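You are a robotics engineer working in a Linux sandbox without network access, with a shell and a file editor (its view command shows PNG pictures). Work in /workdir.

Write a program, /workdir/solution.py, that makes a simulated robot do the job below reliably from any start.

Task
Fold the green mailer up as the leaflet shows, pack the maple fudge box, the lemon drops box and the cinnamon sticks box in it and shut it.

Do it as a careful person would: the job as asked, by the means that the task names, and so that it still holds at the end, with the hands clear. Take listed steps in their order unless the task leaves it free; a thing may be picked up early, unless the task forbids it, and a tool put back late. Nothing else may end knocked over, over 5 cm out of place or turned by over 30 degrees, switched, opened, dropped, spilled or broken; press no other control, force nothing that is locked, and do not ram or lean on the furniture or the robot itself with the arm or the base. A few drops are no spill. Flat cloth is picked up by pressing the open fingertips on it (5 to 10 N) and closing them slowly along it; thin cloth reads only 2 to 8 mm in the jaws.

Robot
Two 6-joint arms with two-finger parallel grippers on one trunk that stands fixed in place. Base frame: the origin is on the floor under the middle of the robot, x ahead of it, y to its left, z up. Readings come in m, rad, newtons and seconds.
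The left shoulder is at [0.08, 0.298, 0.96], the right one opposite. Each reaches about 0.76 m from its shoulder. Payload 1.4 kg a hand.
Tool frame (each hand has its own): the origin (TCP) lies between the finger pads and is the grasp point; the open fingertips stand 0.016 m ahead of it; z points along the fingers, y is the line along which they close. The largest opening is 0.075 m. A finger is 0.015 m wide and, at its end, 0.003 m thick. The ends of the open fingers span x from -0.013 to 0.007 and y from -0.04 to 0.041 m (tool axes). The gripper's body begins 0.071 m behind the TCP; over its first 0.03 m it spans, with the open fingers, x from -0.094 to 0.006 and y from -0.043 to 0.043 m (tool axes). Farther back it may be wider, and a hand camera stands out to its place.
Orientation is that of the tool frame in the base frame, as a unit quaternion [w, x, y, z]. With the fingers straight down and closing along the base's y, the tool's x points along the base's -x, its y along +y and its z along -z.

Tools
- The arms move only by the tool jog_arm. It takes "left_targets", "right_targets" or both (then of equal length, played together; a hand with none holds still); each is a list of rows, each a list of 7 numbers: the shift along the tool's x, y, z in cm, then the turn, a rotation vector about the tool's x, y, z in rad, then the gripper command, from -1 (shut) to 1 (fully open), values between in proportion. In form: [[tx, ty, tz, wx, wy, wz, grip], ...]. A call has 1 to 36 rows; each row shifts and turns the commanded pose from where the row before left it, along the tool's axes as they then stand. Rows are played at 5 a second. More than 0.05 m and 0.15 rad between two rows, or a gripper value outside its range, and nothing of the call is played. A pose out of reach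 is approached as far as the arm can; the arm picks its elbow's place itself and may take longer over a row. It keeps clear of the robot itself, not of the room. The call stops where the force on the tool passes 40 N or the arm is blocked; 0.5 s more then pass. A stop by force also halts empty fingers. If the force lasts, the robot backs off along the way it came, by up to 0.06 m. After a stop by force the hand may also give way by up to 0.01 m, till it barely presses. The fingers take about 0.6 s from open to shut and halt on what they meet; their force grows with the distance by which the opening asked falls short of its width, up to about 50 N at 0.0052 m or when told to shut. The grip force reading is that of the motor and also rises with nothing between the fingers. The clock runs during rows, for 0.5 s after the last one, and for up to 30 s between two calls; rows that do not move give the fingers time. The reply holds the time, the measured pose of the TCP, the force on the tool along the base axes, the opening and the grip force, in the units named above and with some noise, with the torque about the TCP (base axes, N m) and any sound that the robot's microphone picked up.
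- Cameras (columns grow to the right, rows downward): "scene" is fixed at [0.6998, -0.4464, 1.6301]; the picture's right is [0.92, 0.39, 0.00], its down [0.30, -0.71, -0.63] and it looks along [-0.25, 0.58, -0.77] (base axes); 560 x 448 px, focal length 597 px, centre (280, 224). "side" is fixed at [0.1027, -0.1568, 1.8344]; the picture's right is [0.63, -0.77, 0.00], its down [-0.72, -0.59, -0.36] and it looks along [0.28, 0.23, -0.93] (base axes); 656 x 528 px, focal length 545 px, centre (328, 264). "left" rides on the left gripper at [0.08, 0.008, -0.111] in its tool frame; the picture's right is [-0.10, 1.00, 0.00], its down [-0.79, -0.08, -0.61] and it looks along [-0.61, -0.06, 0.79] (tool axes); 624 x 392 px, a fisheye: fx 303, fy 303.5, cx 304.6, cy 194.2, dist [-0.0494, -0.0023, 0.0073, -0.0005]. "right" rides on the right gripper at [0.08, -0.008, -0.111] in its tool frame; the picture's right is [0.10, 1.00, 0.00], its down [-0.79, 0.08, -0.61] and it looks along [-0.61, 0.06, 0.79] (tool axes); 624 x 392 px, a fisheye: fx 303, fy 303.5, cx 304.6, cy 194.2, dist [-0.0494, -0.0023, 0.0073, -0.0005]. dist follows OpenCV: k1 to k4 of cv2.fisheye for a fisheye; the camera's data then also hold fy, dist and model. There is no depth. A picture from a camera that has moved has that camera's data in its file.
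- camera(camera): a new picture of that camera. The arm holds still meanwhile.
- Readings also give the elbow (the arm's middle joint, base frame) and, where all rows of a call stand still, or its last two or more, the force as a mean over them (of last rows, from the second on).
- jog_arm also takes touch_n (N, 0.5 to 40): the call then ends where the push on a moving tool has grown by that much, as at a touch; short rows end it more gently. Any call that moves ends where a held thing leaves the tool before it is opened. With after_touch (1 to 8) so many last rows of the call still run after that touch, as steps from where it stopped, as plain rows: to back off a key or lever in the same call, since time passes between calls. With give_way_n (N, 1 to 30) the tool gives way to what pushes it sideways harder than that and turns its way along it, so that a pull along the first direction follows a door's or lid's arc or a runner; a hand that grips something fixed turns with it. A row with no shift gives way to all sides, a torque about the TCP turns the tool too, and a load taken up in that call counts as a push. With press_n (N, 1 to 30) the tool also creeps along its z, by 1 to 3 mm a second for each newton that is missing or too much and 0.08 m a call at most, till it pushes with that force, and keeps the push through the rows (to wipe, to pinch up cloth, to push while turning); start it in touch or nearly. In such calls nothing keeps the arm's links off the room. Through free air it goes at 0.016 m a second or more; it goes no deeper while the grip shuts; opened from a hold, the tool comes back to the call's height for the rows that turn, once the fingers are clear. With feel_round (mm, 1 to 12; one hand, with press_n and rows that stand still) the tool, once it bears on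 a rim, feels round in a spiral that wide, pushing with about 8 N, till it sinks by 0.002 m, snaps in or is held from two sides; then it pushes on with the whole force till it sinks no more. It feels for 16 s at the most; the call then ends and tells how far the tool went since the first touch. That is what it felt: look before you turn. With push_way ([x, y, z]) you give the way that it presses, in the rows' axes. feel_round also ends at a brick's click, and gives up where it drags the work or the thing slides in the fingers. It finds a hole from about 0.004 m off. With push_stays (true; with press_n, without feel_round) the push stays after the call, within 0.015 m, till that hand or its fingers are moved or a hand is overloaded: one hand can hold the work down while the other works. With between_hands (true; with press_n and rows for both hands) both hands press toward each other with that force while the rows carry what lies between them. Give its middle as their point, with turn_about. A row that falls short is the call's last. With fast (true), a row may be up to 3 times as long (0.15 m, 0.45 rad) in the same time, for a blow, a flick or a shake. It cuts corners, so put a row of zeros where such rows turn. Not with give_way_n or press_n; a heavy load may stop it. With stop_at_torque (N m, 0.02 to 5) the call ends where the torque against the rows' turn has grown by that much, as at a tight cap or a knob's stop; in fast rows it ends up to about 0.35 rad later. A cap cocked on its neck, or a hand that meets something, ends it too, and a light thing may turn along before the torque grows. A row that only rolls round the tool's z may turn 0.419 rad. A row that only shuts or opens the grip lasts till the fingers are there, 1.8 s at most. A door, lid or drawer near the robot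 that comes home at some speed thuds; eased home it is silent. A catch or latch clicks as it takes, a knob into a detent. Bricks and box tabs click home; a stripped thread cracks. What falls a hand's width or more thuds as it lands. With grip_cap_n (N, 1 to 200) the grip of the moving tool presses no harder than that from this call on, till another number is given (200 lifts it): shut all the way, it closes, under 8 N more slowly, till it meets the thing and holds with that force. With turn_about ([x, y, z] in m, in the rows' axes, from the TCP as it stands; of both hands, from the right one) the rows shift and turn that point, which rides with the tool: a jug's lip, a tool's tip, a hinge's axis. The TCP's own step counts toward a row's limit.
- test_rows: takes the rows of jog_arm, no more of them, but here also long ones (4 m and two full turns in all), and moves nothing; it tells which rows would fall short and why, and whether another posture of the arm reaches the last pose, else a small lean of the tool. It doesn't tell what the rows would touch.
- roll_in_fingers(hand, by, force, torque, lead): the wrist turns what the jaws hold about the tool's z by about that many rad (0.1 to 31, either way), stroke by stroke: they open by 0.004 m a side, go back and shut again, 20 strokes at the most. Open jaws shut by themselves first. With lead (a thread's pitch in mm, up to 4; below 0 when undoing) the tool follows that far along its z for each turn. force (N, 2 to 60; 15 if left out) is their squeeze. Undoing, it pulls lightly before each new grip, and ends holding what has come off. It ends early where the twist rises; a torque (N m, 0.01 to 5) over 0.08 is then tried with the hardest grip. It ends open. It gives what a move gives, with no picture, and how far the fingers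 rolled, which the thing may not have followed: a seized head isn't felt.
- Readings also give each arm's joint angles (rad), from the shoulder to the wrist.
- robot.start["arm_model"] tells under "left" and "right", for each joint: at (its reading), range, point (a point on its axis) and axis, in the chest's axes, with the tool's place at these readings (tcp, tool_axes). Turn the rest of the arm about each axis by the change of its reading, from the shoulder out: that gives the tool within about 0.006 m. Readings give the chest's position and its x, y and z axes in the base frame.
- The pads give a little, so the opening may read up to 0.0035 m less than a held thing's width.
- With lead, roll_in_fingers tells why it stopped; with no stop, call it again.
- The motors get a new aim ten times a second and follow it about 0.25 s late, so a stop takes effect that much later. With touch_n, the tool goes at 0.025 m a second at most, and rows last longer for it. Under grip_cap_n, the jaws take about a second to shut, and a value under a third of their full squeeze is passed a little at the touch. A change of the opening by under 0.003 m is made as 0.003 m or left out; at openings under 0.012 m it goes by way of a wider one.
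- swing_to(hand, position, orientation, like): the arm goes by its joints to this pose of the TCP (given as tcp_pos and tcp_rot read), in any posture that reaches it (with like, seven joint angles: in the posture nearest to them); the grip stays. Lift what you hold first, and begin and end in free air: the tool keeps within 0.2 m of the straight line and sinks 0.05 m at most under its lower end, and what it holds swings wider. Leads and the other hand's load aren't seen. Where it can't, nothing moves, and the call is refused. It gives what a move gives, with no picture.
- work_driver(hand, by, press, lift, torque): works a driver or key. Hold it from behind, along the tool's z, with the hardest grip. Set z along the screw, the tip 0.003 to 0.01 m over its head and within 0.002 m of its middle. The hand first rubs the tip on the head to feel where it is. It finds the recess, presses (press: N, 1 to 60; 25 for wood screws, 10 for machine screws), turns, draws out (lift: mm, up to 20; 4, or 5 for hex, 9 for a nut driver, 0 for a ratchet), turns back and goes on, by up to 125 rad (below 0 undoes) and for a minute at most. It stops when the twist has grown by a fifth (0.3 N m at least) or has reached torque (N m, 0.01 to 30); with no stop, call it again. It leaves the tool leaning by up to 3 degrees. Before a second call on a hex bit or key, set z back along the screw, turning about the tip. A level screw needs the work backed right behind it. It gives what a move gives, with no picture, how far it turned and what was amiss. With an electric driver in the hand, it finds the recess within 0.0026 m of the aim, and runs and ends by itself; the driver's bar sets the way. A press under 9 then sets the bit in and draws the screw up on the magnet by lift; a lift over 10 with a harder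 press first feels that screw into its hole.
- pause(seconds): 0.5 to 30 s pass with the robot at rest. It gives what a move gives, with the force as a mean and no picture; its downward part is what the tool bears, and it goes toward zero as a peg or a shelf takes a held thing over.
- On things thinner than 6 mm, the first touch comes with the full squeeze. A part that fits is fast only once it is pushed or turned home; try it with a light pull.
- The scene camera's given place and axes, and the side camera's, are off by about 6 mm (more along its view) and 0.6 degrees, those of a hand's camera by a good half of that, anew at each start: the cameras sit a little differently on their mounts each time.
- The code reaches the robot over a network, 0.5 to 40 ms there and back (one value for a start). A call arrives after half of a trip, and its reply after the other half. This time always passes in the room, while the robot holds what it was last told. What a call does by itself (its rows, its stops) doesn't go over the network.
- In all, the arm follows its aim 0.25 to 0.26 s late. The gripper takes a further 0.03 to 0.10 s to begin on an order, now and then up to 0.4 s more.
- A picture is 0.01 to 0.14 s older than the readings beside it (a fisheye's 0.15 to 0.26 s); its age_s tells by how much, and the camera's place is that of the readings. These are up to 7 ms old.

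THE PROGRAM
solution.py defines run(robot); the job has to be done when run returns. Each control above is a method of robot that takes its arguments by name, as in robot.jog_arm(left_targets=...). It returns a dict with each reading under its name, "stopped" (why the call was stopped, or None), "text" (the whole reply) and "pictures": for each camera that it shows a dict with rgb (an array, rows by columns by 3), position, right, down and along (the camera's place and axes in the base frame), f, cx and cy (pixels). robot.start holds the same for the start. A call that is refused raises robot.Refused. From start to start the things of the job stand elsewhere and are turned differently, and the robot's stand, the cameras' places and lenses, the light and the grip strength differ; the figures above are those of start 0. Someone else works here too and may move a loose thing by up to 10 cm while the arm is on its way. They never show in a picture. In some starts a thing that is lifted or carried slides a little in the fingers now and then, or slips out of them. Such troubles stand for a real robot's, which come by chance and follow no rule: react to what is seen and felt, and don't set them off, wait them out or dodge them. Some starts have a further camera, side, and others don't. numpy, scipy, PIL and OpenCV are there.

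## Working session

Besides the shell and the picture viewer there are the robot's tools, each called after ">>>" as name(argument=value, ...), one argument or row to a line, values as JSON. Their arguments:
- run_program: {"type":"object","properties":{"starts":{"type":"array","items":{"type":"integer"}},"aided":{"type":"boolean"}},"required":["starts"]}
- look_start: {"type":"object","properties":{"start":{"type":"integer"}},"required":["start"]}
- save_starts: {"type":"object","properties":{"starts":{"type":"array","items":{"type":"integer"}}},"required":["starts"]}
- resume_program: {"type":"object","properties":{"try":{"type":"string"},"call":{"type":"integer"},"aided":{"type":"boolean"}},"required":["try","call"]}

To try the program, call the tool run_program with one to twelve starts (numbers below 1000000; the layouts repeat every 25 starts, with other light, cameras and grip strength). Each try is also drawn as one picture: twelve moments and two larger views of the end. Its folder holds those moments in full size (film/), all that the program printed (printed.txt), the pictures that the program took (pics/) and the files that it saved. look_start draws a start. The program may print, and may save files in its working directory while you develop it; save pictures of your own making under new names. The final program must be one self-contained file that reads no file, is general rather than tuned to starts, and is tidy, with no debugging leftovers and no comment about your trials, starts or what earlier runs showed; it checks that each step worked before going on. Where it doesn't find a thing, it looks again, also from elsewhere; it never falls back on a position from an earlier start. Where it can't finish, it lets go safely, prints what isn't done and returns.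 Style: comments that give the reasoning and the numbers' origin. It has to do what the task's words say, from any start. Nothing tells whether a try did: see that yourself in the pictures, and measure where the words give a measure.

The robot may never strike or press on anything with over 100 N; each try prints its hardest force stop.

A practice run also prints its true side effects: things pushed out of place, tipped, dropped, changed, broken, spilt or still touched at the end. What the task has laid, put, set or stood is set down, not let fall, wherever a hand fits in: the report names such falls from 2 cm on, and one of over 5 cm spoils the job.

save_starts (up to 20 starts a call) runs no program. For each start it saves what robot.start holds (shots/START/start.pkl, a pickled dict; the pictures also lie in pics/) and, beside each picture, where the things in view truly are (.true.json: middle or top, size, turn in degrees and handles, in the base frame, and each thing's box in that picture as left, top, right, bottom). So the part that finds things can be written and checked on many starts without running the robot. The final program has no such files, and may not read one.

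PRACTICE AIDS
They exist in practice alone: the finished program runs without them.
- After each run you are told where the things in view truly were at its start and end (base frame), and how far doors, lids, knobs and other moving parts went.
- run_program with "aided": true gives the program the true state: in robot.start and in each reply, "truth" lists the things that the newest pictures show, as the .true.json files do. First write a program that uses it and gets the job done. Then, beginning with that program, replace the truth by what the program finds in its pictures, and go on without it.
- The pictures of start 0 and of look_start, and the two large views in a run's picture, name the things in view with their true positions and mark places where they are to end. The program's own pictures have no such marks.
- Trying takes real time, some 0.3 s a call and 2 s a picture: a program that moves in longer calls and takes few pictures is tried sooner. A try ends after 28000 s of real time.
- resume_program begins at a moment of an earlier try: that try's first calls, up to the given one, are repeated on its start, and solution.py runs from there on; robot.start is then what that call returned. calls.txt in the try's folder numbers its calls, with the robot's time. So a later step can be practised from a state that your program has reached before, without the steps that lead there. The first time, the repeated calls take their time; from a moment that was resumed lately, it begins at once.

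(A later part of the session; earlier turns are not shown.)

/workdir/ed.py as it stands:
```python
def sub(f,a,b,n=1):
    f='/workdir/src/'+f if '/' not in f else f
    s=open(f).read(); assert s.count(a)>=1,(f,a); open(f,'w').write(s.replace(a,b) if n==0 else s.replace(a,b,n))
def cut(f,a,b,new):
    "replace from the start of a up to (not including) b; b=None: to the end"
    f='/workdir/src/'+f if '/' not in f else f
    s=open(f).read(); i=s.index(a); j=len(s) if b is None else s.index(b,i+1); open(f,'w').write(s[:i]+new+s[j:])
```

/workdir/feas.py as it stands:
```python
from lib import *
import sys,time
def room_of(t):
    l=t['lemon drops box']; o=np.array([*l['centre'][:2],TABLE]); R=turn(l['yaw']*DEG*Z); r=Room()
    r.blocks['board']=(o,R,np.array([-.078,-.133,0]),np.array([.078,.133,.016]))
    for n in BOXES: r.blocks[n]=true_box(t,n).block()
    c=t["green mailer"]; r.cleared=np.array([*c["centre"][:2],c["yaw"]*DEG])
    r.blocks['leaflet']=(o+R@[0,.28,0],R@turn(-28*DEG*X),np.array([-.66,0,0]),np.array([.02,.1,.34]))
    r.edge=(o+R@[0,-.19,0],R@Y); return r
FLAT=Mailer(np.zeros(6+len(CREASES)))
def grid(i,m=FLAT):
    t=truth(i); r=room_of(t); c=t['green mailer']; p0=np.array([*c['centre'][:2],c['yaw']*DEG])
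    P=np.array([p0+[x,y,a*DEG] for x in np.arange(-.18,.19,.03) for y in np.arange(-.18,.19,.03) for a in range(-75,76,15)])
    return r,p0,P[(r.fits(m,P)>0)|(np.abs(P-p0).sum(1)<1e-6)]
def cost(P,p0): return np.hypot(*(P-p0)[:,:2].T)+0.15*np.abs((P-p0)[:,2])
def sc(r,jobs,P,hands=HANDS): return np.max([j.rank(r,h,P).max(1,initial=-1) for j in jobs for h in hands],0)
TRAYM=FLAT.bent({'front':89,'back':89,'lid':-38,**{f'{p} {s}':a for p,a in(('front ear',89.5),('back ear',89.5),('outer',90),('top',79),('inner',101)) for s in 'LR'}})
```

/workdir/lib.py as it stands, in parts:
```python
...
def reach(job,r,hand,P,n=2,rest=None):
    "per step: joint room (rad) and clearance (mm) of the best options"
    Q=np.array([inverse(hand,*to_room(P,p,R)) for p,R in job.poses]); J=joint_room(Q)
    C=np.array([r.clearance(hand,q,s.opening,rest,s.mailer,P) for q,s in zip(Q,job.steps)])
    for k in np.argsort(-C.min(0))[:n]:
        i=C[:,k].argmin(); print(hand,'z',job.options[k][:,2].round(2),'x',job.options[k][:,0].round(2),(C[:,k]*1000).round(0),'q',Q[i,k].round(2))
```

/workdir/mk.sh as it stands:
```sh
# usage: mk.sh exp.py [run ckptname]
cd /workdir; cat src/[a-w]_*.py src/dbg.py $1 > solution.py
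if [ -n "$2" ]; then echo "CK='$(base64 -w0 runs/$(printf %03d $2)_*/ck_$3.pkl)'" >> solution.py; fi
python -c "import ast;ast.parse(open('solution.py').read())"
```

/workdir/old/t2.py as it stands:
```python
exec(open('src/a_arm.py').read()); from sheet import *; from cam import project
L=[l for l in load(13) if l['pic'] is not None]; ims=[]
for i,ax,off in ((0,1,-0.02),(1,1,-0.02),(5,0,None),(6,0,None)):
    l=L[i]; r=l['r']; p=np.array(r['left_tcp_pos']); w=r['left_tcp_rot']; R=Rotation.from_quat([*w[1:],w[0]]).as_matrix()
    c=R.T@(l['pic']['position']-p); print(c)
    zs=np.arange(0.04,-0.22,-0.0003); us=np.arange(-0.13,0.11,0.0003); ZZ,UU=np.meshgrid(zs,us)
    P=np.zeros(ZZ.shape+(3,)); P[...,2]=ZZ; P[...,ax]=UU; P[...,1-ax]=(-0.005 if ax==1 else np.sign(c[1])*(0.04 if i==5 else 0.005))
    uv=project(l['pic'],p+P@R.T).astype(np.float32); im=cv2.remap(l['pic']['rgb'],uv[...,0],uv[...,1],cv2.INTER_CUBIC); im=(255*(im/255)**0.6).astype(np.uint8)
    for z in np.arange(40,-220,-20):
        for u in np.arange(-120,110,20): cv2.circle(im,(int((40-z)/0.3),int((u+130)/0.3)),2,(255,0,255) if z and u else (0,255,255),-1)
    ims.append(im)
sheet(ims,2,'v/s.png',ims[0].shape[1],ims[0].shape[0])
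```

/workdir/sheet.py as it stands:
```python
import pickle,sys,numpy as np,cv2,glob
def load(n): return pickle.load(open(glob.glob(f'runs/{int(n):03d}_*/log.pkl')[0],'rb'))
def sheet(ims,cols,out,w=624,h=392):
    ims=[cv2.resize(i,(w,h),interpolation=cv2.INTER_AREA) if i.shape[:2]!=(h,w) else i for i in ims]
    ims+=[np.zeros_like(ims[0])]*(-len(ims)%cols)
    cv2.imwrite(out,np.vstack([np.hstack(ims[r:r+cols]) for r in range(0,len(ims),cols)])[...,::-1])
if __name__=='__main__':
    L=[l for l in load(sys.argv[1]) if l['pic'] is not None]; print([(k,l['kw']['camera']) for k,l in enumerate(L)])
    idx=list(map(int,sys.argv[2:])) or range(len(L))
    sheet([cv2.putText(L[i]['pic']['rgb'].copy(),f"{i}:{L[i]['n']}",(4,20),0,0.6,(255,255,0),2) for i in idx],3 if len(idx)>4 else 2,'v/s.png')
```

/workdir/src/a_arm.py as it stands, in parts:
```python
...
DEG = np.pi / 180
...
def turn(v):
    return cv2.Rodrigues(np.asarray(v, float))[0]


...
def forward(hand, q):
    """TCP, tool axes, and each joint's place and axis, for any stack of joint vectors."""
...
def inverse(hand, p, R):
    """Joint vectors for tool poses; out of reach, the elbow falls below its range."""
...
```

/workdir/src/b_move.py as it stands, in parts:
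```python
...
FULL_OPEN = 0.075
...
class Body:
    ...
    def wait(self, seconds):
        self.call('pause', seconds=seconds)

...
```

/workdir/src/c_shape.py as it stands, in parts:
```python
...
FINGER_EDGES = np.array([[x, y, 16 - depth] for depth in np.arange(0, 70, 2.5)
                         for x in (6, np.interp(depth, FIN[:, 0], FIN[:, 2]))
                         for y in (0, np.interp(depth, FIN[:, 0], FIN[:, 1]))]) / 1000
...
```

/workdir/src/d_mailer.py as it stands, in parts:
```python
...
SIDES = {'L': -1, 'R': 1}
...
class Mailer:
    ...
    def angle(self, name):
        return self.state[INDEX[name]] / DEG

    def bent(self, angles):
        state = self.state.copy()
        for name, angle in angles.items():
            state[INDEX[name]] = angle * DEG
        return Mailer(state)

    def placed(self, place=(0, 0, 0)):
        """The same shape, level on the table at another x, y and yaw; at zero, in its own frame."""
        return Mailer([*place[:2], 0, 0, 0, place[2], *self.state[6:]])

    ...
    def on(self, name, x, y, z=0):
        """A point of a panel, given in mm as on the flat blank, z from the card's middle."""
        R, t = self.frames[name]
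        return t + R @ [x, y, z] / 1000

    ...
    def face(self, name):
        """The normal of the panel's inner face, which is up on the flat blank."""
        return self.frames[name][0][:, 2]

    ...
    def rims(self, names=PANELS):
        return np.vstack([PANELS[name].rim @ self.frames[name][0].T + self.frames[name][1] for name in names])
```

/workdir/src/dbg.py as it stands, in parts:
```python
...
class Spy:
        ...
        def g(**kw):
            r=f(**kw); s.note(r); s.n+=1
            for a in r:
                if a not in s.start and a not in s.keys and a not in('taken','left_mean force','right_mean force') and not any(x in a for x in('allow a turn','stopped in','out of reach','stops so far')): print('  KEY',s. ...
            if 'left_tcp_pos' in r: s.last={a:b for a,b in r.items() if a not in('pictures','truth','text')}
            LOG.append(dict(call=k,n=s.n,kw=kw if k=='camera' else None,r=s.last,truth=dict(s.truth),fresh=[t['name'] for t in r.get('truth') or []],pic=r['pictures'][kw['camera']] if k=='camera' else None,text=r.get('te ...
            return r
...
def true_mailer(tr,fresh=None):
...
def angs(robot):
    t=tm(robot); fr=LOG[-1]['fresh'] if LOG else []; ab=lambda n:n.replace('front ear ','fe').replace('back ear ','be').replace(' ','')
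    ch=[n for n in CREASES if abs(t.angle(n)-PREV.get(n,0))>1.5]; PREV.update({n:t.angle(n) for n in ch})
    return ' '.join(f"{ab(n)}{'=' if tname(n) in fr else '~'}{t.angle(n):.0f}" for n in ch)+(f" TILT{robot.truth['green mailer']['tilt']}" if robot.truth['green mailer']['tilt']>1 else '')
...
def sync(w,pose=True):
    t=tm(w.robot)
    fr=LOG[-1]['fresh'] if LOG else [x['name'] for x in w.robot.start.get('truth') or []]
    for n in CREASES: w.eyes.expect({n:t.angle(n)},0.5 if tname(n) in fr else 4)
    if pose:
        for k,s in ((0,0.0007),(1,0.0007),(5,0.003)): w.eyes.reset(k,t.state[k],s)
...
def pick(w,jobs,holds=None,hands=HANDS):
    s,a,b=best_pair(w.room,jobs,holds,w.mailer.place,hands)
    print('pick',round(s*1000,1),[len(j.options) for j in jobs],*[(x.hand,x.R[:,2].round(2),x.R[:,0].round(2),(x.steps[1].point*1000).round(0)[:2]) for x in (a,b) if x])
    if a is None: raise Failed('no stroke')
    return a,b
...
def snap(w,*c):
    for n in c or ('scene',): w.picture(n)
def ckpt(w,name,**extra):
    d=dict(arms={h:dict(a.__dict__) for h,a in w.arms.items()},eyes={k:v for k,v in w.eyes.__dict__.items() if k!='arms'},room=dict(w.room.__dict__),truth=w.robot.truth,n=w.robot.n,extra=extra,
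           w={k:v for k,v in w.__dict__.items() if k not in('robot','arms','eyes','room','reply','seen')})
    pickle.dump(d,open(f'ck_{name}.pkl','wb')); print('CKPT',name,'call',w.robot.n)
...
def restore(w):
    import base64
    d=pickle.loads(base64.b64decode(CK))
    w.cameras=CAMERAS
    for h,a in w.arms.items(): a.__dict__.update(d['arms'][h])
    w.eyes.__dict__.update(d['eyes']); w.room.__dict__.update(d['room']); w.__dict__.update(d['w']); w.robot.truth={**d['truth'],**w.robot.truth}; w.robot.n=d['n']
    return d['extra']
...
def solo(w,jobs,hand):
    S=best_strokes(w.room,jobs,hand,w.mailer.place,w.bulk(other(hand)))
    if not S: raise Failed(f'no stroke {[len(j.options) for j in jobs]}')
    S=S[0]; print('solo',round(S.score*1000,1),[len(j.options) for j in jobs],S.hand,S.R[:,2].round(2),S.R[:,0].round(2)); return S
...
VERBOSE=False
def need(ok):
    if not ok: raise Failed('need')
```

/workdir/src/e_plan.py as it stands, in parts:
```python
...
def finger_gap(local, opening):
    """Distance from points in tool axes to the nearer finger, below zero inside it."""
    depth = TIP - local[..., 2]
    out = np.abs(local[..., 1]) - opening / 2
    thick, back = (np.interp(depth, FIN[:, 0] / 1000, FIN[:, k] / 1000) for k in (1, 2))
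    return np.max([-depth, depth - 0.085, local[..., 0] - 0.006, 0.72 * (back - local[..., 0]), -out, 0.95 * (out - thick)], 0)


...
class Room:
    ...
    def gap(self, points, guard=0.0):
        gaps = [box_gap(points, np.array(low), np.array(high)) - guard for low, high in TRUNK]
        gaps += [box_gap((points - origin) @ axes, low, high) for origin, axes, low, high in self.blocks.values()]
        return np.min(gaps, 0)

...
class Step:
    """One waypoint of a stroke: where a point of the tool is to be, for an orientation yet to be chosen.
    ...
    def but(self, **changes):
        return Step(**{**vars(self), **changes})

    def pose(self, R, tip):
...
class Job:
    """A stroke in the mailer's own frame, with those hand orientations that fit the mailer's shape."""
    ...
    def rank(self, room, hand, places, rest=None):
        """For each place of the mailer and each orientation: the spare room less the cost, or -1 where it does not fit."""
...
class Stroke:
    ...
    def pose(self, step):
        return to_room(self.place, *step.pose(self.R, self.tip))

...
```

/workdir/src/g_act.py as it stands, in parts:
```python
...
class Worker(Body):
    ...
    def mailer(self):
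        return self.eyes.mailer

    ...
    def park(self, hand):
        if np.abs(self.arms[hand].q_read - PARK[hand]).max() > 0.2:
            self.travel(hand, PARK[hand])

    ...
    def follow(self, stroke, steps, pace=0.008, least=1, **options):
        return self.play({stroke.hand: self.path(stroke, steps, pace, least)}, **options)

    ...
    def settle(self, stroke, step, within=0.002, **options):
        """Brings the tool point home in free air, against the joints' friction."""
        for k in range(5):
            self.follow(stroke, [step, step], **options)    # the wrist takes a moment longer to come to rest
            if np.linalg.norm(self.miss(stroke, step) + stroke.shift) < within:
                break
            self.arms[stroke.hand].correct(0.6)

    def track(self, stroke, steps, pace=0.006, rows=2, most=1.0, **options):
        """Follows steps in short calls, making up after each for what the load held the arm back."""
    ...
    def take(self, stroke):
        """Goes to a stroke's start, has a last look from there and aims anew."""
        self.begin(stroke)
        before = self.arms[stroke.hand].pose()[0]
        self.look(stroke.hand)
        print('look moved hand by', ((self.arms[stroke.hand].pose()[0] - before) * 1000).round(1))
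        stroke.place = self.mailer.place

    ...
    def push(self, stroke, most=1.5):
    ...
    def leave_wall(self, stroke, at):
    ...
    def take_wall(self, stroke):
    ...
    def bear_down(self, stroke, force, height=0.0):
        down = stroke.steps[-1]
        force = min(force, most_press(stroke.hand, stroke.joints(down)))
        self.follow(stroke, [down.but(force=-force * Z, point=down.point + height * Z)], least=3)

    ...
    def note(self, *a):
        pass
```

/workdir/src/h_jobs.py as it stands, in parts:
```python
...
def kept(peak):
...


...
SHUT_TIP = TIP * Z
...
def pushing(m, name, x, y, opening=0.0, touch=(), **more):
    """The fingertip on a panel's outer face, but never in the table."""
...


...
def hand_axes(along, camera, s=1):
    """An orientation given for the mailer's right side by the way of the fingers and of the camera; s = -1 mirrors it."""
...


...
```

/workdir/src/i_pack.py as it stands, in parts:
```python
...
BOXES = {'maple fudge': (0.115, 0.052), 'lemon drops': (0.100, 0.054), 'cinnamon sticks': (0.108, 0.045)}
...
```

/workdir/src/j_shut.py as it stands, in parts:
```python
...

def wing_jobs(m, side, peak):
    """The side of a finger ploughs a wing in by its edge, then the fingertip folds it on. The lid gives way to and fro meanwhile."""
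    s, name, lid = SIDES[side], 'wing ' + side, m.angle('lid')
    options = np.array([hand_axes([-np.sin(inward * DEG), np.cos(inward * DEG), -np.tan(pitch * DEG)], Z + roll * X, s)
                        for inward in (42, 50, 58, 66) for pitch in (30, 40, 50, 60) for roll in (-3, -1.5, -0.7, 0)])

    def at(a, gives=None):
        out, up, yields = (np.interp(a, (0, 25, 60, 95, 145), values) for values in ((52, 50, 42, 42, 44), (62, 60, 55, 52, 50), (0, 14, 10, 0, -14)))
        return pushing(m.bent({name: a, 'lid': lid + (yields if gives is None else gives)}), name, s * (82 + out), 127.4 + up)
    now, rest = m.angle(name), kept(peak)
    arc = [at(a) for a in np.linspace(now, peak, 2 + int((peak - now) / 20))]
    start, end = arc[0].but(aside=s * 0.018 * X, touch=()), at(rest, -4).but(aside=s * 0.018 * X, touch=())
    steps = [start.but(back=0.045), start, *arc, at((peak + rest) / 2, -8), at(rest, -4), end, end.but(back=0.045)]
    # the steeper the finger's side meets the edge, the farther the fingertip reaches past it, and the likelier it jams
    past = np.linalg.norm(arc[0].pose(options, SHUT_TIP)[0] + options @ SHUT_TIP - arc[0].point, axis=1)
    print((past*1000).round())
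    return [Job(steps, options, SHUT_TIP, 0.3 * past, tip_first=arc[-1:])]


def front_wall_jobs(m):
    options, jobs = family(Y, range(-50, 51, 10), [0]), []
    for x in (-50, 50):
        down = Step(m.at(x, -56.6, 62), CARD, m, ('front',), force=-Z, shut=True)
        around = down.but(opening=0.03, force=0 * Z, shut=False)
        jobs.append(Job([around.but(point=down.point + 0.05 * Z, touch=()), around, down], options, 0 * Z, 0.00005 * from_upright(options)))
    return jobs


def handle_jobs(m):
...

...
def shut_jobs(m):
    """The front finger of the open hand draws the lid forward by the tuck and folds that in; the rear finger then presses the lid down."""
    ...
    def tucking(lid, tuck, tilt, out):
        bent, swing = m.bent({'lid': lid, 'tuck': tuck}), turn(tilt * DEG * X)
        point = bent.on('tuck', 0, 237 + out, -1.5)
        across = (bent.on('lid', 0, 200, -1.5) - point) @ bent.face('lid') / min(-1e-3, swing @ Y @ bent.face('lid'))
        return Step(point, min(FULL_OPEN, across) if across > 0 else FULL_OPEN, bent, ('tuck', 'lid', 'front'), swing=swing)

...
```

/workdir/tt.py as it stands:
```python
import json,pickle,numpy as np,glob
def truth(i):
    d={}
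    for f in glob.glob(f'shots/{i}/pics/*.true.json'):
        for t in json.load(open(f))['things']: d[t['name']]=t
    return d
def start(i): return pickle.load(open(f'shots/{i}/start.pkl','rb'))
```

```bash
cd /workdir && python - <<'E'
from ed import *
sub('j_shut.py',"    print((past*1000).round())\n","")
sub('j_shut.py',"0.3 * past,","0.3 * (past - past.min()),")
sub('j_shut.py',"""        across = (bent.on('lid', 0, 200, -1.5) - point) @ bent.face('lid') / min(-1e-3, swing @ Y @ bent.face('lid'))
        return Step(point, min(FULL_OPEN, across) if across > 0 else FULL_OPEN, bent, ('tuck', 'lid', 'front'), swing=swing)""",
"""        across = (bent.on('lid', 0, 200, -1.5) - point) @ bent.face('lid') / (swing @ Y @ bent.face('lid'))
        return Step(point, np.interp(lid, (5, 35), (FULL_OPEN, across)), bent, ('tuck', 'lid', 'front'), swing=swing)""")
E
cat > t3.py <<'E'
from feas import *
r=room_of(truth(8)); [r.blocks.pop(n) for n in BOXES]
MR=TRAYM.bent({'lid':-36,'tuck':69})
J=wing_jobs(MR,'R',142)[0]; print(J.kept,J.cost*1000,J.spare*1000)
reach(J,r,'right',np.array([.36,.2,-85*DEG]),4)
print(J.rank(r,'right',np.array([.36,.2,-85*DEG]))*1000)
E
python t3.py
```

```text
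[ 0  1  2  3  4  5  6  7  8  9 10 11 12 13 14 15 16 17 18 19 20 21 22 23 24 25 26 27 28 29 30 31 32 33 34 35 36 37 38 39 40 41 42 43 44 45 46 47 48 49 50 51 52 53 54 55 56 57 58 59 60 61 62 63] [4.859 6.062 6.533 3.924 5.896 5.407 4.534 2.383 4.499 4.327 3.591 2.05 3.924 3.865 3.349 1.747 3.114 3.374 4.406 2.999 4.272 3.955 3.36 1.728 3.596 3.309 3.023 1.649 3.288 3.087 2.715 1.495 1.455
 1.625 2.514 2.482 2.381 2.864 2.457 1.538 2.843 2.589 2.196 1.387 2.664 2.652 2.571 1.399 0.7834 0.8482 1.579 1.464 1.538 2.154 1.636 1.106 1.925 1.96 1.838 1.055 2.234 2.133 1.957 1.351] [12 12 11.74 5.678 12 11.4 9.093 9.43 10.28 8.425 7.307 7.182 7.458 6.102 6.387 6.033 12 11.59 11.83 5.141 12 12 9.351 10.31 11.03 9.511 7.548 8.654 8.223 7.151 5.87 6.138 11.25 10.82 12 12 11.29 12
 10.43 10.6 11.18 10.2 8.566 8.48 8.735 7.889 6.504 6.829 11.03 10.1 11.54 10.52 10.51 12 11.15 9.771 10.4 10.6 9.383 7.662 9.053 8.431 7.498 6.561]
right z [-0.58 0.64 -0.5] x [-0.78 -0.27 0.56] [-10 -12 -14 -17 -20 -23 -25 -26 -28 -28 -29 -28 -25 -23 -22] q [0.82 0.69 1.94 -0.54 0 -2.27]
right z [-0.66 0.56 -0.5] x [-0.72 -0.3 0.63] [-10 -13 -16 -18 -21 -24 -26 -28 -29 -30 -30 -29 -27 -24 -22] q [0.77 0.71 1.92 -0.52 0.16 -2.28]
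right z [-0.46 0.2 -0.87] x [-0.89 -0.03 0.46] [-4 -7 -11 -14 -18 -23 -27 -29 -31 -33 -34 -31 -27 -24 -20] q [0.75 0.8 1.26 0.61 0.24 -2.31]
right z [-0.73 0.46 -0.5] x [-0.66 -0.29 0.69] [-10 -15 -18 -20 -23 -26 -29 -31 -32 -33 -34 -32 -29 -27 -23] q [0.73 0.73 1.87 -0.48 0.32 -2.31]
[-1000 -1000 -1000 -1000 -1000 -1000 -1000 -1000 -1000 -1000 -1000 -1000 -1000 -1000 -1000 -1000 -1000 -1000 -1000 -1000 -1000 -1000 -1000 -1000 -1000 -1000 -1000 -1000 -1000 -1000 -1000 -1000 -1000
 -1000 -1000 -1000 -1000 -1000 -1000 -1000 -1000 -1000 -1000 -1000 -1000 -1000 -1000 -1000 -1000 -1000 -1000 -1000 -1000 -1000 -1000 -1000 -1000 -1000 -1000 -1000 -1000 -1000 -1000 -1000]
```

```bash
cd /workdir && python - <<'E'
from ed import *
sub('j_shut.py',"""    options = np.array([hand_axes([-np.sin(inward * DEG), np.cos(inward * DEG), -np.tan(pitch * DEG)], Z + roll * X, s)
                        for inward in (42, 50, 58, 66) for pitch in (30, 40, 50, 60) for roll in (-3, -1.5, -0.7, 0)])""",
"""    options = np.array([hand_axes([-np.sin(inward * DEG), np.cos(inward * DEG), -np.tan(pitch * DEG)], Z, s) @ turn(roll * DEG * Z)
                        for inward in (42, 54, 66, 78) for pitch in (30, 42, 54) for roll in range(0, 360, 20)])""")
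sub('j_shut.py',"""    # the steeper the finger's side meets the edge, the farther the fingertip reaches past it, and the likelier it jams
    past = np.linalg.norm(arc[0].pose(options, SHUT_TIP)[0] + options @ SHUT_TIP - arc[0].point, axis=1)
    return [Job(steps, options, SHUT_TIP, 0.3 * (past - past.min()), tip_first=arc[-1:])]""",
"""    # the slope of the finger's side where it meets the edge: under about 35 degrees it jams there
    near, far = (arc[0].but(point=arc[0].point + s * x * X).pose(options, SHUT_TIP)[0] for x in (0, -0.01))
    slope = np.arctan2(0.01, (near - far) @ m.face(name)) / DEG
    globals()['SL']=slope,options
    return [Job(steps, options, SHUT_TIP, 0.0005 * np.maximum(48 - slope, 0), tip_first=arc[-1:])]""")
E
cat > t3.py <<'E'
from feas import *
import lib
r=room_of(truth(8)); [r.blocks.pop(n) for n in BOXES]
MR=TRAYM.bent({'lid':-36,'tuck':69})
J=wing_jobs(MR,'R',142)[0]; sl,O=lib.SL; print(sl.reshape(12,18).round())
for z,x in (([-0.66, 0.38, -0.64],[0.72, 0.58, -0.4]),([-0.59, 0.49, -0.64],[-0.76, -0.07, 0.64])): k=np.argmax(O[:,:,2]@z+O[:,:,0]@x); print(k,sl[k])
for sd,h in (('R','right'),('L','left')):
  J=wing_jobs(MR,sd,142)[0]; sl,O=lib.SL
  R=J.rank(r,h,np.array([.36,.2,-85*DEG]))*1000
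  for k in np.argsort(-R)[:5]: print(R[k].round(1),sl[J.kept[k]].round(),J.options[k][:,2].round(2),J.options[k][:,0].round(2))
E
python t3.py;  python t2.py 8 '(.05,.1,.15,.2,.25,.3)'
```

```text
[[62 27 90 90 90 89 65 66 28 30 59 72 60 51 50 34 40 51]
 [64 19 90 66 90 65 73 58 31 68 69 75 70 65 38 61 67 68]
 [39 17 65 47 65 65 89 70 70 70 71 77 68 57 71 69 69 71]
 [67 52 19 90 70 65 65 67 73 34 35 62 72 61 52 48 40 57]
 [73 33 16 65 30 65 65 69 51 35 65 72 74 65 62 49 66 69]
 [71 29 18 51 65 65 65 70 53 72 75 74 78 66 59 71 76 71]
 [68 70 33 20 19 12 65 69 74 61 39 45 68 80 67 57 50 47]
 [72 72 30 24 29 21 65 70 75 45 49 78 79 73 67 50 60 73]
 [74 53 28 20 36 65 65 71 73 47 74 78 76 80 63 69 72 76]
 [66 76 53 30 45 49 51 70 72 80 52 43 56 73 82 67 56 52]
 [74 75 45 28 48 41 57 71 76 76 42 53 79 81 73 64 53 67]
 [78 75 35 48 38 61 65 71 75 61 56 79 78 80 74 58 80 74]]
132 64.7270029833529
34 67.0594805914869
11.9 65.0 [-0.6 0.44 -0.67] [0.78 0.5 -0.37]
11.9 49.0 [-0.6 0.44 -0.67] [-0.78 -0.5 0.37]
11.8 65.0 [-0.6 0.44 -0.67] [0.67 0.73 -0.13]
11.7 69.0 [-0.5 0.55 -0.67] [0.17 -0.7 -0.7]
11.7 72.0 [-0.6 0.44 -0.67] [0.04 -0.82 -0.57]
11.9 49.0 [0.6 0.44 -0.67] [0.78 -0.5 0.37]
11.8 66.0 [0.6 0.44 -0.67] [0.79 -0.22 0.57]
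11.7 69.0 [0.5 0.55 -0.67] [-0.17 -0.7 -0.7]
11.7 72.0 [0.6 0.44 -0.67] [-0.04 -0.82 -0.57]
11.7 62.0 [0.6 0.44 -0.67] [0.67 -0.73 0.13]
[ 0  1  2  3  4  5  8  9 10 11 12 13] [8.797 8.875 8.96 9.05 9.05 8.769 8.769 9.05 9.05 8.96 8.875 8.797] [75, 75, 75, 75, 75, 59, 44, 46, 48, 46, 75, 75, 75, 75]
best per step [22 11 13 13 14 14 14 14 14 14 9 14 14 59]
 z [0 0 -1] x [-1 0 0] [22 11 13 13 14 14 14 14 14 14 9 14 14 59]
    {'lid': 0} table 73 155
 z [0 0 -1] x [1 0 0] [22 11 13 13 14 14 14 14 14 14 9 14 14 59]
    {'lid': 0} table 73 155
yaw -100
0.34           . |          . |          . | 10   -   - |  3   -   - |  9   3   - |
0.38           . |          . | 10   -   - | 10   -   - |  8   -   - |  9   -   - |
0.42           . | 10   -   - | 10   -   - | 10   -   - |  8   -   - |  9   -   - |
yaw -85
0.34           . |          . | 10   8   - | 10   9   - | 10   8   - | 10   -   - |
0.38           . |          . | 10   7   - | 10   0   - | 10   -   - | 10   -   - |
0.42           . | 10   -   - | 10   -   - | 10   -   - | 10   -   - | 10   -   - |
yaw -70
0.34           . |          . | 12   8   - | 10   8   - | 10   8   - | 10   9   - |
0.38           . | 12   7   - | 12   8   - | 10   7   - | 10   8   - | 10   3   - |
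0.42  12   -   - | 12   7   - | 11   7   - | 10   1   - | 10   -   - |  2   -   - |
yaw -55
0.34           . |          . | 12   8   - |  5   8   - | 10   8   - |  -   8   - |
0.38           . | 11   8   - | 11   8   - | 10   8   - |  5   8   - |  -   8   - |
0.42  11   7   - | 10   7   - |  5   8   - |  -   7   - |  -   7   - |  -   7   - |
yaw -40
0.34           . |  0   8   - |  -   8   - |  -   8   - |  -   8   - |  -   8   - |
0.38           . |  1   8   - |  -   8   - |  -   8   - |  -   8   - |  -   8   - |
0.42   -   8   - |  -   8   - |  -   8   - |  -   8   - |  -   8   - |  -   8   - |
```

```bash
cd /workdir && cat > t4.py <<'E'
from lib import *
import pickle
ck=pickle.load(open('runs/054_start8/ck_wingR.pkl','rb'))
def pose_of(l,h):
    w,x,y,z=l['r'][h+'_tcp_rot']; q=inverse(h,np.array(l['r'][h+'_tcp_pos']),Rotation.from_quat([x,y,z,w]).as_matrix()); return forward(h,q+ck['arms'][h]['error'])[:2]
for rng,h,sd in ((range(779,794),'right','R'),(range(727,738),'left','L')):
 for l in load(54):
  if l['n'] in rng:
    m=true_mailer(dict(l['truth']),l['fresh']); p,R=pose_of(l,h); n='wing '+sd
    F=np.vstack([FINGER_EDGES*[1,s,1] for s in(1,-1)])@R.T+p
    Rl,tl=m.frames['lid']; g=m.gap(F,[n]); k=g.argmin(); rim=m.rims([n]); fg=finger_gap((rim-p)@R,0.0); j=fg.argmin()
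    print(l['n'],'wing',round(m.angle(n)),'lid',round(m.angle('lid')),'tip',((p+R@SHUT_TIP-tl)@Rl*1000-[0,127.4,0]).round(),'gap',round(g[k]*1000,1),round(fg[j]*1000,1),'at',((rim[j]-tl)@Rl*1000-[0,127.4,0]).round(),'tool',((rim[j]-p)@R*1000).round())
E
python t4.py
```

```text
779 wing -5 lid -37 tip [127 102 -61] gap 9.2 8.9 at [123 90 -4] tool [-43 22 -18]
780 wing -5 lid -37 tip [130 99 -48] gap 7.4 6.2 at [123 90 -4] tool [-36 16 -8]
781 wing -5 lid -37 tip [136 95 -39] gap 5.3 4.6 at [130 87 -4] tool [-28 12 -3]
782 wing -5 lid -37 tip [140 88 -25] gap 0.7 1.1 at [137 85 -5] tool [-16 6 4]
783 wing -5 lid -37 tip [142 90 -18] gap 3.0 2.6 at [137 85 -5] tool [-13 6 11]
784 wing -5 lid -35 tip [144 75 -7] gap -1.0 -0.2 at [144 76 -5] tool [-1 0 14]
785 wing 0 lid -29 tip [143 74 -3] gap -1.2 -0.2 at [144 76 0] tool [-1 0 12]
786 wing 3 lid -27 tip [142 73 0] gap -1.4 -1.1 at [144 76 3] tool [-1 -1 11]
787 wing 7 lid -27 tip [141 73 4] gap -1.0 -1.0 at [144 76 7] tool [0 -1 11]
788 wing 10 lid -27 tip [139 72 9] gap 0.5 -1.6 at [143 76 11] tool [2 -2 11]
789 wing 18 lid -27 tip [136 71 17] gap 1.7 -1.5 at [141 76 19] tool [3 -3 9]
790 wing 37 lid -34 tip [126 70 35] gap 1.3 -1.8 at [132 69 37] tool [3 2 11]
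791 wing 37 lid -33 tip [80 23 62] gap 43.1 38.7 at [82 49 0] tool [45 -42 42]
792 wing 37 lid -33 tip [76 41 57] gap 41.2 37.2 at [82 65 0] tool [43 -37 40]
793 wing 37 lid -33 tip [79 49 40] gap 26.2 22.5 at [82 65 0] tool [28 -26 36]
727 wing 1 lid -32 tip [-133 82 -30] gap 0.8 0.7 at [-144 82 1] tool [4 12 -15]
728 wing 3 lid -30 tip [-137 74 -21] gap -0.4 1.0 at [-144 76 4] tool [5 10 -8]
729 wing 9 lid -22 tip [-136 70 -14] gap -0.8 0.4 at [-144 76 10] tool [5 10 -8]
730 wing 11 lid -20 tip [-136 69 -11] gap -1.2 0.3 at [-143 76 12] tool [5 9 -7]
731 wing 20 lid -15 tip [-133 68 -1] gap -1.3 0.5 at [-140 76 22] tool [4 10 -7]
732 wing 28 lid -15 tip [-129 67 6] gap -1.4 0.1 at [-137 76 29] tool [4 9 -8]
733 wing 44 lid -20 tip [-118 68 19] gap -1.3 -1.1 at [-127 76 43] tool [5 9 -10]
734 wing 51 lid -20 tip [-111 63 22] gap -1.4 0.7 at [-122 69 48] tool [3 11 -10]
735 wing 58 lid -21 tip [-104 59 24] gap -1.4 -0.5 at [-115 69 53] tool [6 10 -15]
736 wing 86 lid -26 tip [-89 58 29] gap -1.5 9.3 at [-86 63 62] tool [15 17 -9]
737 wing 105 lid -34 tip [-76 53 38] gap -1.4 10.9 at [-66 50 60] tool [16 16 6]
```

```bash
cd /workdir && python - <<'E'
from ed import *
sub('j_shut.py',"""for inward in (42, 54, 66, 78) for pitch in (30, 42, 54) for roll in range(0, 360, 20)])""",
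"""for inward in (44, 54, 64) for pitch in (30, 40, 50) for roll in range(0, 360, 20)])
    options = options[s * options[:, 0, 0] < 0.2]    # a finger's sloping back would catch on the edge""")
cut('j_shut.py',"    # the slope of the finger's side","def front_wall_jobs","""    return [Job(steps, options, SHUT_TIP, 0.003 * options[:, 2, 2] ** 2 + 0.002 * (s * options[:, 0, 0] + 1), tip_first=arc[-1:])]


""")
sub('j_shut.py',"(52, 50, 42, 42, 44), (62, 60, 55, 52, 50)","(48, 48, 42, 42, 44), (58, 58, 55, 52, 50)")
E
cat > src/e33.py <<'E'
def main(w):
    global VERBOSE; VERBOSE=False
    ex=restore(w)
    for sd,hand in (('R','right'),):
        m=w.mailer.placed(); S,H=pick(w,wing_jobs(m,sd,142),handle_jobs(m),[hand]); w.park(hand)
        w.take_wall(H); w.bear_down(H,6); sync(w); w.push(S); sync(w); w.leave_wall(H,H.steps[-1]); w.park(hand); w.park(H.hand); snap(w); sync(w); ckpt(w,'wing'+sd)
    need(w.mailer.angle('wing R')>70)
    S=solo(w,shut_jobs(w.mailer.placed()),'left'); w.take(S); w.settle(S,S.steps[1],0.003)
    for i,st in enumerate(S.steps[2:-1]):
        w.track(S,[st],0.008); w.note(f'v{i}',S,st)
        if i in (5,7): snap(w)
    w.wait(4); w.note('held',S,st); w.follow(S,S.steps[-1:]); w.note('up',S,S.steps[-1]); w.park('left'); w.wait(5); snap(w); print(angs(w.robot))
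E
sh mk.sh src/e33.py 54 wingL
```

```text
(no output)
```

>>> resume_program(
  try="054_start8",
  call=759,
  aided=true,
)

```text
start 8: the program ran to its end; ended at 1164 s after 61 calls; force stops 0; side effects: none; picture: runs/055_start8/film.png
truly, at the start (base frame, m): green mailer middle [0.401, 0.186, 0.751], turned -44.0 degrees; maple fudge box middle [0.581, -0.098, 0.774], turned -45.0 degrees; green mailer inside top [0.404, 0.189, 0.753], turned -44.0 degrees; lemon drops box middle [0.643, -0.035, 0.774], turned -45.0 degrees; cinnamon sticks box middle [0.706, 0.027, 0.774], turned -45.0 degrees; green mailer left outer wall middle [0.308, 0.275, 0.751], turned to -0.0 degrees (shut 90.0, open 0.0); green mailer left front ear middle [0.255, 0.2, 0.751], turned to -0.0 degrees (shut 90.0, open 0.0); green mailer left wall top middle [0.279, 0.302, 0.751], turned to 0.0 degrees (shut 90.0, open 0.0); green mailer left inner wall middle [0.252, 0.328, 0.751], turned to 0.0 degrees (shut 90.0, open 0.0); green mailer left back ear middle [0.38, 0.331, 0.751], turned to 0.0 degrees (shut 90.0, open 0.0); green mailer front wall middle [0.338, 0.12, 0.751], turned to 0.0 degrees (shut 90.0, open 0.0); green mailer back wall middle [0.465, 0.253, 0.751], turned to -0.0 degrees (shut 90.0, open 0.0); green mailer right front ear middle [0.422, 0.041, 0.751], turned to -0.0 degrees (shut 90.0, open 0.0); green mailer left lid wing middle [0.448, 0.393, 0.751], turned to 0.0 degrees (shut 90.0, open 0.0); green mailer right outer wall middle [0.495, 0.097, 0.751], turned to -0.0 degrees (shut 90.0, open 0.0); green mailer lid middle [0.527, 0.318, 0.751], turned to -0.0 degrees (shut 90.0, open 0.0)
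truly, at the end (base frame, m): green mailer middle [0.36, 0.199, 0.751], turned -86.0 degrees; maple fudge box middle [0.359, 0.201, 0.761], turned -86.0 degrees; green mailer inside top [0.364, 0.2, 0.753], turned -86.0 degrees; lemon drops box middle [0.359, 0.199, 0.777], turned -85.0 degrees; cinnamon sticks box middle [0.363, 0.201, 0.793], turned -87.0 degrees; green mailer left lid wing middle [0.411, 0.286, 0.883], turned to 88.9 degrees (shut 90.0, open 0.0); green mailer left wall top middle [0.354, 0.289, 0.823], turned to 78.1 degrees (shut 90.0, open 0.0); green mailer left outer wall middle [0.354, 0.293, 0.787], turned to 89.7 degrees (shut 90.0, open 0.0); green mailer left inner wall middle [0.354, 0.286, 0.789], turned to 101.2 degrees (shut 90.0, open 0.0); green mailer tuck flap middle [0.444, 0.205, 0.944], turned to 68.5 degrees (shut 90.0, open 0.0); green mailer lid middle [0.44, 0.205, 0.872], turned to -27.9 degrees (shut 90.0, open 0.0); green mailer front wall middle [0.304, 0.195, 0.787], turned to 89.6 degrees (shut 90.0, open 0.0)
truly, parts that move: green mailer left outer wall turns from 90 (shut) to 0 (open) degrees: -0 at the start, -0 to 89.7 on the way, 89.7 at the end; green mailer left front ear turns from 90 (shut) to 0 (open) degrees: -0 at the start, -0 to -0 on the way, -0 at the end; green mailer left wall top turns from 90 (shut) to 0 (open) degrees: 0 at the start, 0 to 78.5 on the way, 78.1 at the end; green mailer left inner wall turns from 90 (shut) to 0 (open) degrees: 0 at the start, 0 to 101.2 on the way, 101.2 at the end; green mailer left back ear turns from 90 (shut) to 0 (open) degrees: 0 at the start, 0 to 89.5 on the way, 89.5 at the end; green mailer front wall turns from 90 (shut) to 0 (open) degrees: 0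 at the start, 0 to 91 on the way, 89.6 at the end; green mailer back wall turns from 90 (shut) to 0 (open) degrees: -0 at the start, -0 to 91.1 on the way, 91 at the end; green mailer right front ear turns from 90 (shut) to 0 (open) degrees: -0 at the start, -0 to 89.8 on the way, 89.5 at the end
pick 10.0 [90] ('right', array([-0.6, 0.62, -0.5]), array([-0.77, -0.62, 0.15]), array([130, 99])) ('left', array([0.64, 0, -0.77]), array([-0.77, 0, -0.64]), array([-50, -57]))
look moved hand by [4.2 -2.4 0.7]
767 wall: off [1 0 -1] w 2.7 F [-1 -1 2] front=90 back=89 lid=-37 tuck~69 feL~90 beL~90 wingL=89 outerL=90 topL=78 innerL=101 feR=90 beR~90 wingR~-5 outerR=90 topR=80 innerR=99
look moved hand by [-0.5 1.6 4.7]
  lag right 75 [0.08 0.01 -0.04 -0.07 0.14 -0.01]
  lag right 90 [0.09 -0.01 -0.02 -0.09 0.18 -0.01]
Stopped: stopped in row 1 (right hand): the arm was blocked; the commanded pose
  lag right 79 [0.08 -0.02 0.01 -0.05 0.19 0.01]
Stopped: stopped in row 1 (right hand): the arm was blocked; the commanded pose
811 peak7: off [14 15 -2] rot [1 -1 -4] F [10 -1 0] Ft [-4 -2 0] back~91 lid=-24 wingR=62 moved [-12 8 6]
814 away: off [-8 1 17] rot [3 2 0] F [-3 3 -2] Ft [4 -8 4] lid~-28 wingR=35 moved [-7 2 2]
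CKPT wingR call 820
FAILED need
```

```bash
cd /workdir && cat > t4.py <<'E'
from lib import *
import pickle,sys
run,ckn,a,b,h,sd=sys.argv[1:7]
ck=pickle.load(open(f'runs/{run}_start8/ck_{ckn}.pkl','rb'))
def pose_of(l,h):
    w,x,y,z=l['r'][h+'_tcp_rot']; q=inverse(h,np.array(l['r'][h+'_tcp_pos']),Rotation.from_quat([x,y,z,w]).as_matrix()); return forward(h,q+ck['arms'][h]['error'])[:2]
for l in load(run):
  if int(a)<=l['n']<=int(b):
    m=true_mailer(dict(l['truth']),l['fresh']); p,R=pose_of(l,h); n='wing '+sd
    F=np.vstack([FINGER_EDGES*[1,s,1] for s in(1,-1)])@R.T+p
    Rl,tl=m.frames['lid']; g=m.gap(F,[n]); k=g.argmin(); rim=m.rims([n]); fg=finger_gap((rim-p)@R,0.0); j=fg.argmin()
    print(l['n'],'wing',round(m.angle(n)),'lid',round(m.angle('lid')),'tip',((p+R@SHUT_TIP-tl)@Rl*1000-[0,127.4,0]).round(),'gap',round(g[k]*1000,1),round(fg[j]*1000,1),'at',((rim[j]-tl)@Rl*1000-[0,127.4,0]).round(),'tool',((rim[j]-p)@R*1000).round(),'F',(m.axes.T@l['r'][h+'_contact_force']).round())
E
python t4.py 055 wingR 776 800 right R; python sheet.py 55
```

```text
776 wing -5 lid -37 tip [129 85 -37] gap 1.5 1.2 at [144 82 -5] tool [7 -1 -18] F [3 -4 1]
777 wing -5 lid -37 tip [126 87 -37] gap 0.7 -0.8 at [144 82 -5] tool [5 -4 -20] F [3 -6 2]
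778 wing -5 lid -34 tip [130 77 -34] gap -0.5 -1.4 at [144 82 -5] tool [5 5 -16] F [-2 6 -3]
779 wing -2 lid -31 tip [133 78 -25] gap -1.3 -2.0 at [144 82 -2] tool [4 3 -10] F [-2 5 -3]
780 wing 3 lid -26 tip [135 75 -17] gap -1.4 -2.3 at [144 82 3] tool [4 5 -6] F [-1 6 -3]
781 wing 8 lid -24 tip [136 72 -9] gap -1.2 -1.4 at [144 82 8] tool [3 7 -4] F [0 7 -2]
782 wing 19 lid -22 tip [132 72 3] gap -1.5 -1.4 at [141 82 20] tool [2 7 -4] F [-1 6 -1]
783 wing 28 lid -24 tip [127 71 13] gap -1.5 -1.8 at [137 69 30] tool [2 -6 -2] F [2 6 -1]
784 wing 42 lid -23 tip [116 63 23] gap -1.5 -3.2 at [128 63 42] tool [3 -5 -6] F [1 4 -2]
785 wing 55 lid -22 tip [105 56 29] gap 0.3 -2.9 at [118 69 51] tool [3 7 -12] F [6 -1 1]
786 wing 62 lid -24 tip [97 50 24] gap -1.4 -0.1 at [111 69 55] tool [6 11 -21] F [7 -3 2]
787 wing 54 lid -15 tip [88 54 4] gap 2.0 -3.9 at [119 63 50] tool [2 -13 -38] F [9 -3 2]
788 wing 57 lid -15 tip [87 53 6] gap 3.1 -4.7 at [116 63 52] tool [1 -11 -39] F [11 -4 2]
789 wing 58 lid -15 tip [86 53 6] gap 3.7 -5.4 at [115 63 53] tool [1 -10 -39] F [12 -3 2]
790 wing 62 lid -20 tip [85 52 6] gap 3.1 -5.6 at [111 82 55] tool [0 14 -46] F [14 -4 3]
791 wing 64 lid -20 tip [84 52 7] gap 2.5 -5.8 at [110 76 56] tool [0 9 -43] F [15 -4 3]
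792 wing 65 lid -21 tip [84 52 7] gap 1.8 -5.1 at [108 76 57] tool [1 10 -43] F [13 -4 2]
793 wing 66 lid -21 tip [83 52 7] gap 1.8 -4.2 at [107 76 57] tool [2 10 -43] F [14 -4 2]
794 wing 63 lid -24 tip [89 53 3] gap -1.4 -1.5 at [110 82 56] tool [4 18 -45] F [2 -1 0]
795 wing 63 lid -26 tip [86 55 0] gap -1.4 -2.5 at [110 82 56] tool [4 17 -48] F [4 0 -1]
796 wing 63 lid -26 tip [85 56 -2] gap -1.4 -1.8 at [110 82 56] tool [4 17 -49] F [2 0 1]
797 wing 63 lid -26 tip [84 56 -1] gap -1.5 -3.1 at [110 82 56] tool [3 17 -50] F [5 0 1]
798 wing 63 lid -26 tip [83 57 0] gap -0.7 -4.4 at [110 82 56] tool [2 16 -50] F [5 2 -1]
799 wing 63 lid -26 tip [82 57 0] gap -0.6 -4.6 at [110 82 56] tool [1 16 -49] F [6 3 -1]
800 wing 63 lid -26 tip [81 57 0] gap 0.3 -5.5 at [110 82 56] tool [0 16 -49] F [8 5 -1]
[(0, 'left'), (1, 'right'), (2, 'scene')]
```

```bash
cd /workdir
python - <<'E'
from ed import *
cut('j_shut.py','def wing_jobs','def front_wall_jobs','''def wing_jobs(m, side, peak):
    """The side of a finger ploughs a wing in by its edge, where the lever is longest; the hand turns along, and the lid gives way to and fro."""
    s, name, lid = SIDES[side], 'wing ' + side, m.angle('lid')
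    options = np.array([hand_axes([-np.sin(inward * DEG), np.cos(inward * DEG), -np.tan(pitch * DEG)], Z, s) @ turn(roll * DEG * Z)
                        for inward in (54, 62, 70) for pitch in (28, 38, 48) for roll in range(0, 360, 20)])
    options = options[(s * options[:, 0, 0] < 0.35) & (s * (turn(-s * 55 * DEG * Z) @ options)[:, 0, 0] < 0.2)]    # a finger's sloping back would catch on the edge

    def at(a, gives=None):
        turned, yields = (np.interp(a, (0, 20, 55, 85, 110, 145), values) for values in ((0, 0, 35, 55, 55, 55), (0, 14, 12, 6, -4, -14)))
        return pushing(m.bent({name: a, 'lid': lid + (yields if gives is None else gives)}), name, s * 144, 186, swing=turn(-s * turned * DEG * Z))
    now, rest = m.angle(name), kept(peak)
    arc = [at(a) for a in np.linspace(now, peak, 2 + int((peak - now) / 20))]
    start, end = at(now - 12).but(mailer=m, aside=s * 0.01 * X, touch=()), at(rest, -4).but(aside=s * 0.018 * X, touch=())
    steps = [start.but(back=0.03, aside=s * 0.025 * X), start, *arc, at((peak + rest) / 2, -8), at(rest, -4), end, end.but(back=0.045)]
    return [Job(steps, options, SHUT_TIP - 0.028 * Z, 0.003 * options[:, 2, 2] ** 2 + 0.002 * np.abs(options[:, 1, 2]))]


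''')
E
cat > t3.py <<'E'
from feas import *
import lib
r=room_of(truth(8)); [r.blocks.pop(n) for n in BOXES]
MR=TRAYM.bent({'lid':-36,'tuck':69})
for sd,h in (('R','right'),('L','left')):
  J=wing_jobs(MR,sd,142)[0]; print(len(J.options),J.offered)
  R=J.rank(r,h,np.array([.36,.2,-85*DEG]))*1000
  for k in np.argsort(-R)[:4]: print(R[k].round(1),J.options[k][:,2].round(2),J.options[k][:,0].round(2))
  k=R.argmax(); n='wing '+sd
  for s,(p,Rr) in zip(J.steps,J.poses):
    p,Rr,m=p[k],Rr[k],s.mailer; Rl,tl=m.frames['lid']; rim=m.rims([n]); fg=finger_gap((rim-p)@Rr,0.0); j=fg.argmin()
    print('wing',round(m.angle(n)),'lid',round(m.angle('lid')),'tip',((p+Rr@SHUT_TIP-tl)@Rl*1000-[0,127.4,0]).round(),round(fg[j]*1000,1),'at',((rim[j]-tl)@Rl*1000-[0,127.4,0]).round(),'tool',((rim[j]-p)@Rr*1000).round())
E
python t3.py;  python t2.py 8 '(.05,.1,.15,.2,.25,.3)' | tail -20
```

```text
77 78
10.7 [-0.83 0.3 -0.47] [-0.08 -0.89 -0.44]
10.7 [-0.83 0.3 -0.47] [0.12 -0.73 -0.68]
10.5 [-0.78 0.41 -0.47] [0.02 -0.74 -0.68]
9.5 [-0.74 0.27 -0.62] [0.22 -0.77 -0.6]
wing 0 lid -36 tip [160 80 -41] 34.7 at [144 50 0] tool [34 40 13]
wing 0 lid -36 tip [120 74 -56] 15.4 at [144 69 0] tool [17 33 -33]
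wing 0 lid -36 tip [121 65 -31] 0.5 at [144 69 0] tool [4 14 -21]
wing 18 lid -24 tip [122 55 -6] 0.7 at [141 63 19] tool [5 12 -14]
wing 36 lid -23 tip [121 56 7] 1.5 at [133 63 36] tool [5 12 -13]
wing 53 lid -24 tip [116 58 19] 1.8 at [119 63 50] tool [5 12 -13]
wing 71 lid -27 tip [104 59 29] 2.2 at [102 63 59] tool [4 12 -11]
wing 89 lid -32 tip [90 60 35] 3.2 at [83 56 62] tool [9 9 -10]
wing 106 lid -39 tip [77 64 38] 6.5 at [64 56 60] tool [13 13 -3]
wing 124 lid -44 tip [62 66 40] 9.1 at [47 56 52] tool [15 12 5]
wing 142 lid -49 tip [44 69 35] 4.7 at [33 63 38] tool [10 8 14]
wing 113 lid -44 tip [72 66 40] 8.0 at [58 56 57] tool [14 13 0]
wing 84 lid -40 tip [95 65 34] 2.9 at [89 63 62] tool [4 13 -9]
wing 84 lid -40 tip [113 65 34] 14.8 at [89 56 62] tool [19 24 -6]
wing 84 lid -40 tip [124 56 77] 21.3 at [89 50 62] tool [24 21 37]
77 78
10.7 [0.83 0.3 -0.47] [-0.12 -0.73 -0.68]
10.7 [0.83 0.3 -0.47] [0.08 -0.89 -0.44]
10.5 [0.78 0.41 -0.47] [-0.02 -0.74 -0.68]
9.9 [0.63 0.23 -0.74] [0.65 -0.69 0.33]
wing 0 lid -36 tip [-161 78 -38] 25.5 at [-144 63 0] tool [31 -30 13]
wing 0 lid -36 tip [-121 72 -54] 12.2 at [-144 82 0] tool [13 -30 -34]
wing 0 lid -36 tip [-121 66 -33] 1.3 at [-144 76 0] tool [5 -15 -23]
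wing 18 lid -24 tip [-123 55 -7] 1.9 at [-141 69 19] tool [5 -14 -16]
wing 36 lid -23 tip [-121 56 8] 2.4 at [-133 63 36] tool [8 -10 -13]
wing 53 lid -24 tip [-115 58 19] 2.3 at [-119 63 50] tool [8 -10 -13]
wing 71 lid -27 tip [-104 59 29] 1.6 at [-102 63 59] tool [8 -10 -11]
wing 89 lid -32 tip [-90 60 35] 2.1 at [-83 63 62] tool [8 -11 -9]
wing 106 lid -39 tip [-78 64 39] 6.7 at [-64 63 60] tool [13 -13 -1]
wing 124 lid -44 tip [-62 66 40] 8.3 at [-47 63 52] tool [14 -11 7]
wing 142 lid -49 tip [-44 69 35] 5.7 at [-33 69 38] tool [8 -9 16]
wing 113 lid -44 tip [-73 66 40] 7.9 at [-58 63 57] tool [14 -12 2]
wing 84 lid -40 tip [-94 65 34] 1.4 at [-89 63 62] tool [7 -10 -9]
wing 84 lid -40 tip [-112 65 34] 15.3 at [-89 63 62] tool [21 -21 -5]
wing 84 lid -40 tip [-123 56 77] 22.5 at [-89 56 62] tool [25 -16 39]
yaw -100
0.34           . |          . |          . |  7   -   - |  2   -   - |  2   3   - |
0.38           . |          . |  9   -   - |  9   -   - |  8   -   - |  8   -   - |
0.42           . |  8   -   - |  8   -   - |  9   -   - |  8   -   - |  7   -   - |
yaw -85
0.34           . |          . |  5   8   - |  5   9   - |  5   8   - |  -   -   - |
0.38           . |          . |  8   7   - |  8   0   - |  8   -   - |  8   -   - |
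0.42           . |  8   -   - |  8   -   - |  8   -   - |  9   -   - |  -   -   - |
yaw -70
0.34           . |          . |  5   8   - |  5   8   - |  9   8   - |  -   9   - |
0.38           . |  5   7   - |  5   8   - |  9   7   - |  -   8   - |  -   3   - |
0.42   9   -   - |  9   7   - |  -   7   - |  -   1   - |  -   -   - |  -   -   - |
yaw -55
0.34           . |          . |  -   8   - |  -   8   - |  -   8   - |  -   8   - |
0.38           . |  -   8   - |  -   8   - |  -   8   - |  -   8   - |  -   8   - |
0.42   -   7   - |  -   7   - |  -   8   - |  -   7   - |  -   7   - |  -   7   - |
yaw -40
0.34           . |  -   8   - |  -   8   - |  -   8   - |  -   8   - |  -   8   - |
0.38           . |  -   8   - |  -   8   - |  -   8   - |  -   8   - |  -   8   - |
0.42   -   8   - |  -   8   - |  -   8   - |  -   8   - |  -   8   - |  -   8   - |
```

```bash
cd /workdir && sed -i 's/VERBOSE=False/VERBOSE=True/' src/e33.py && sh mk.sh src/e33.py 54 wingL
```

```text
(no output)
```

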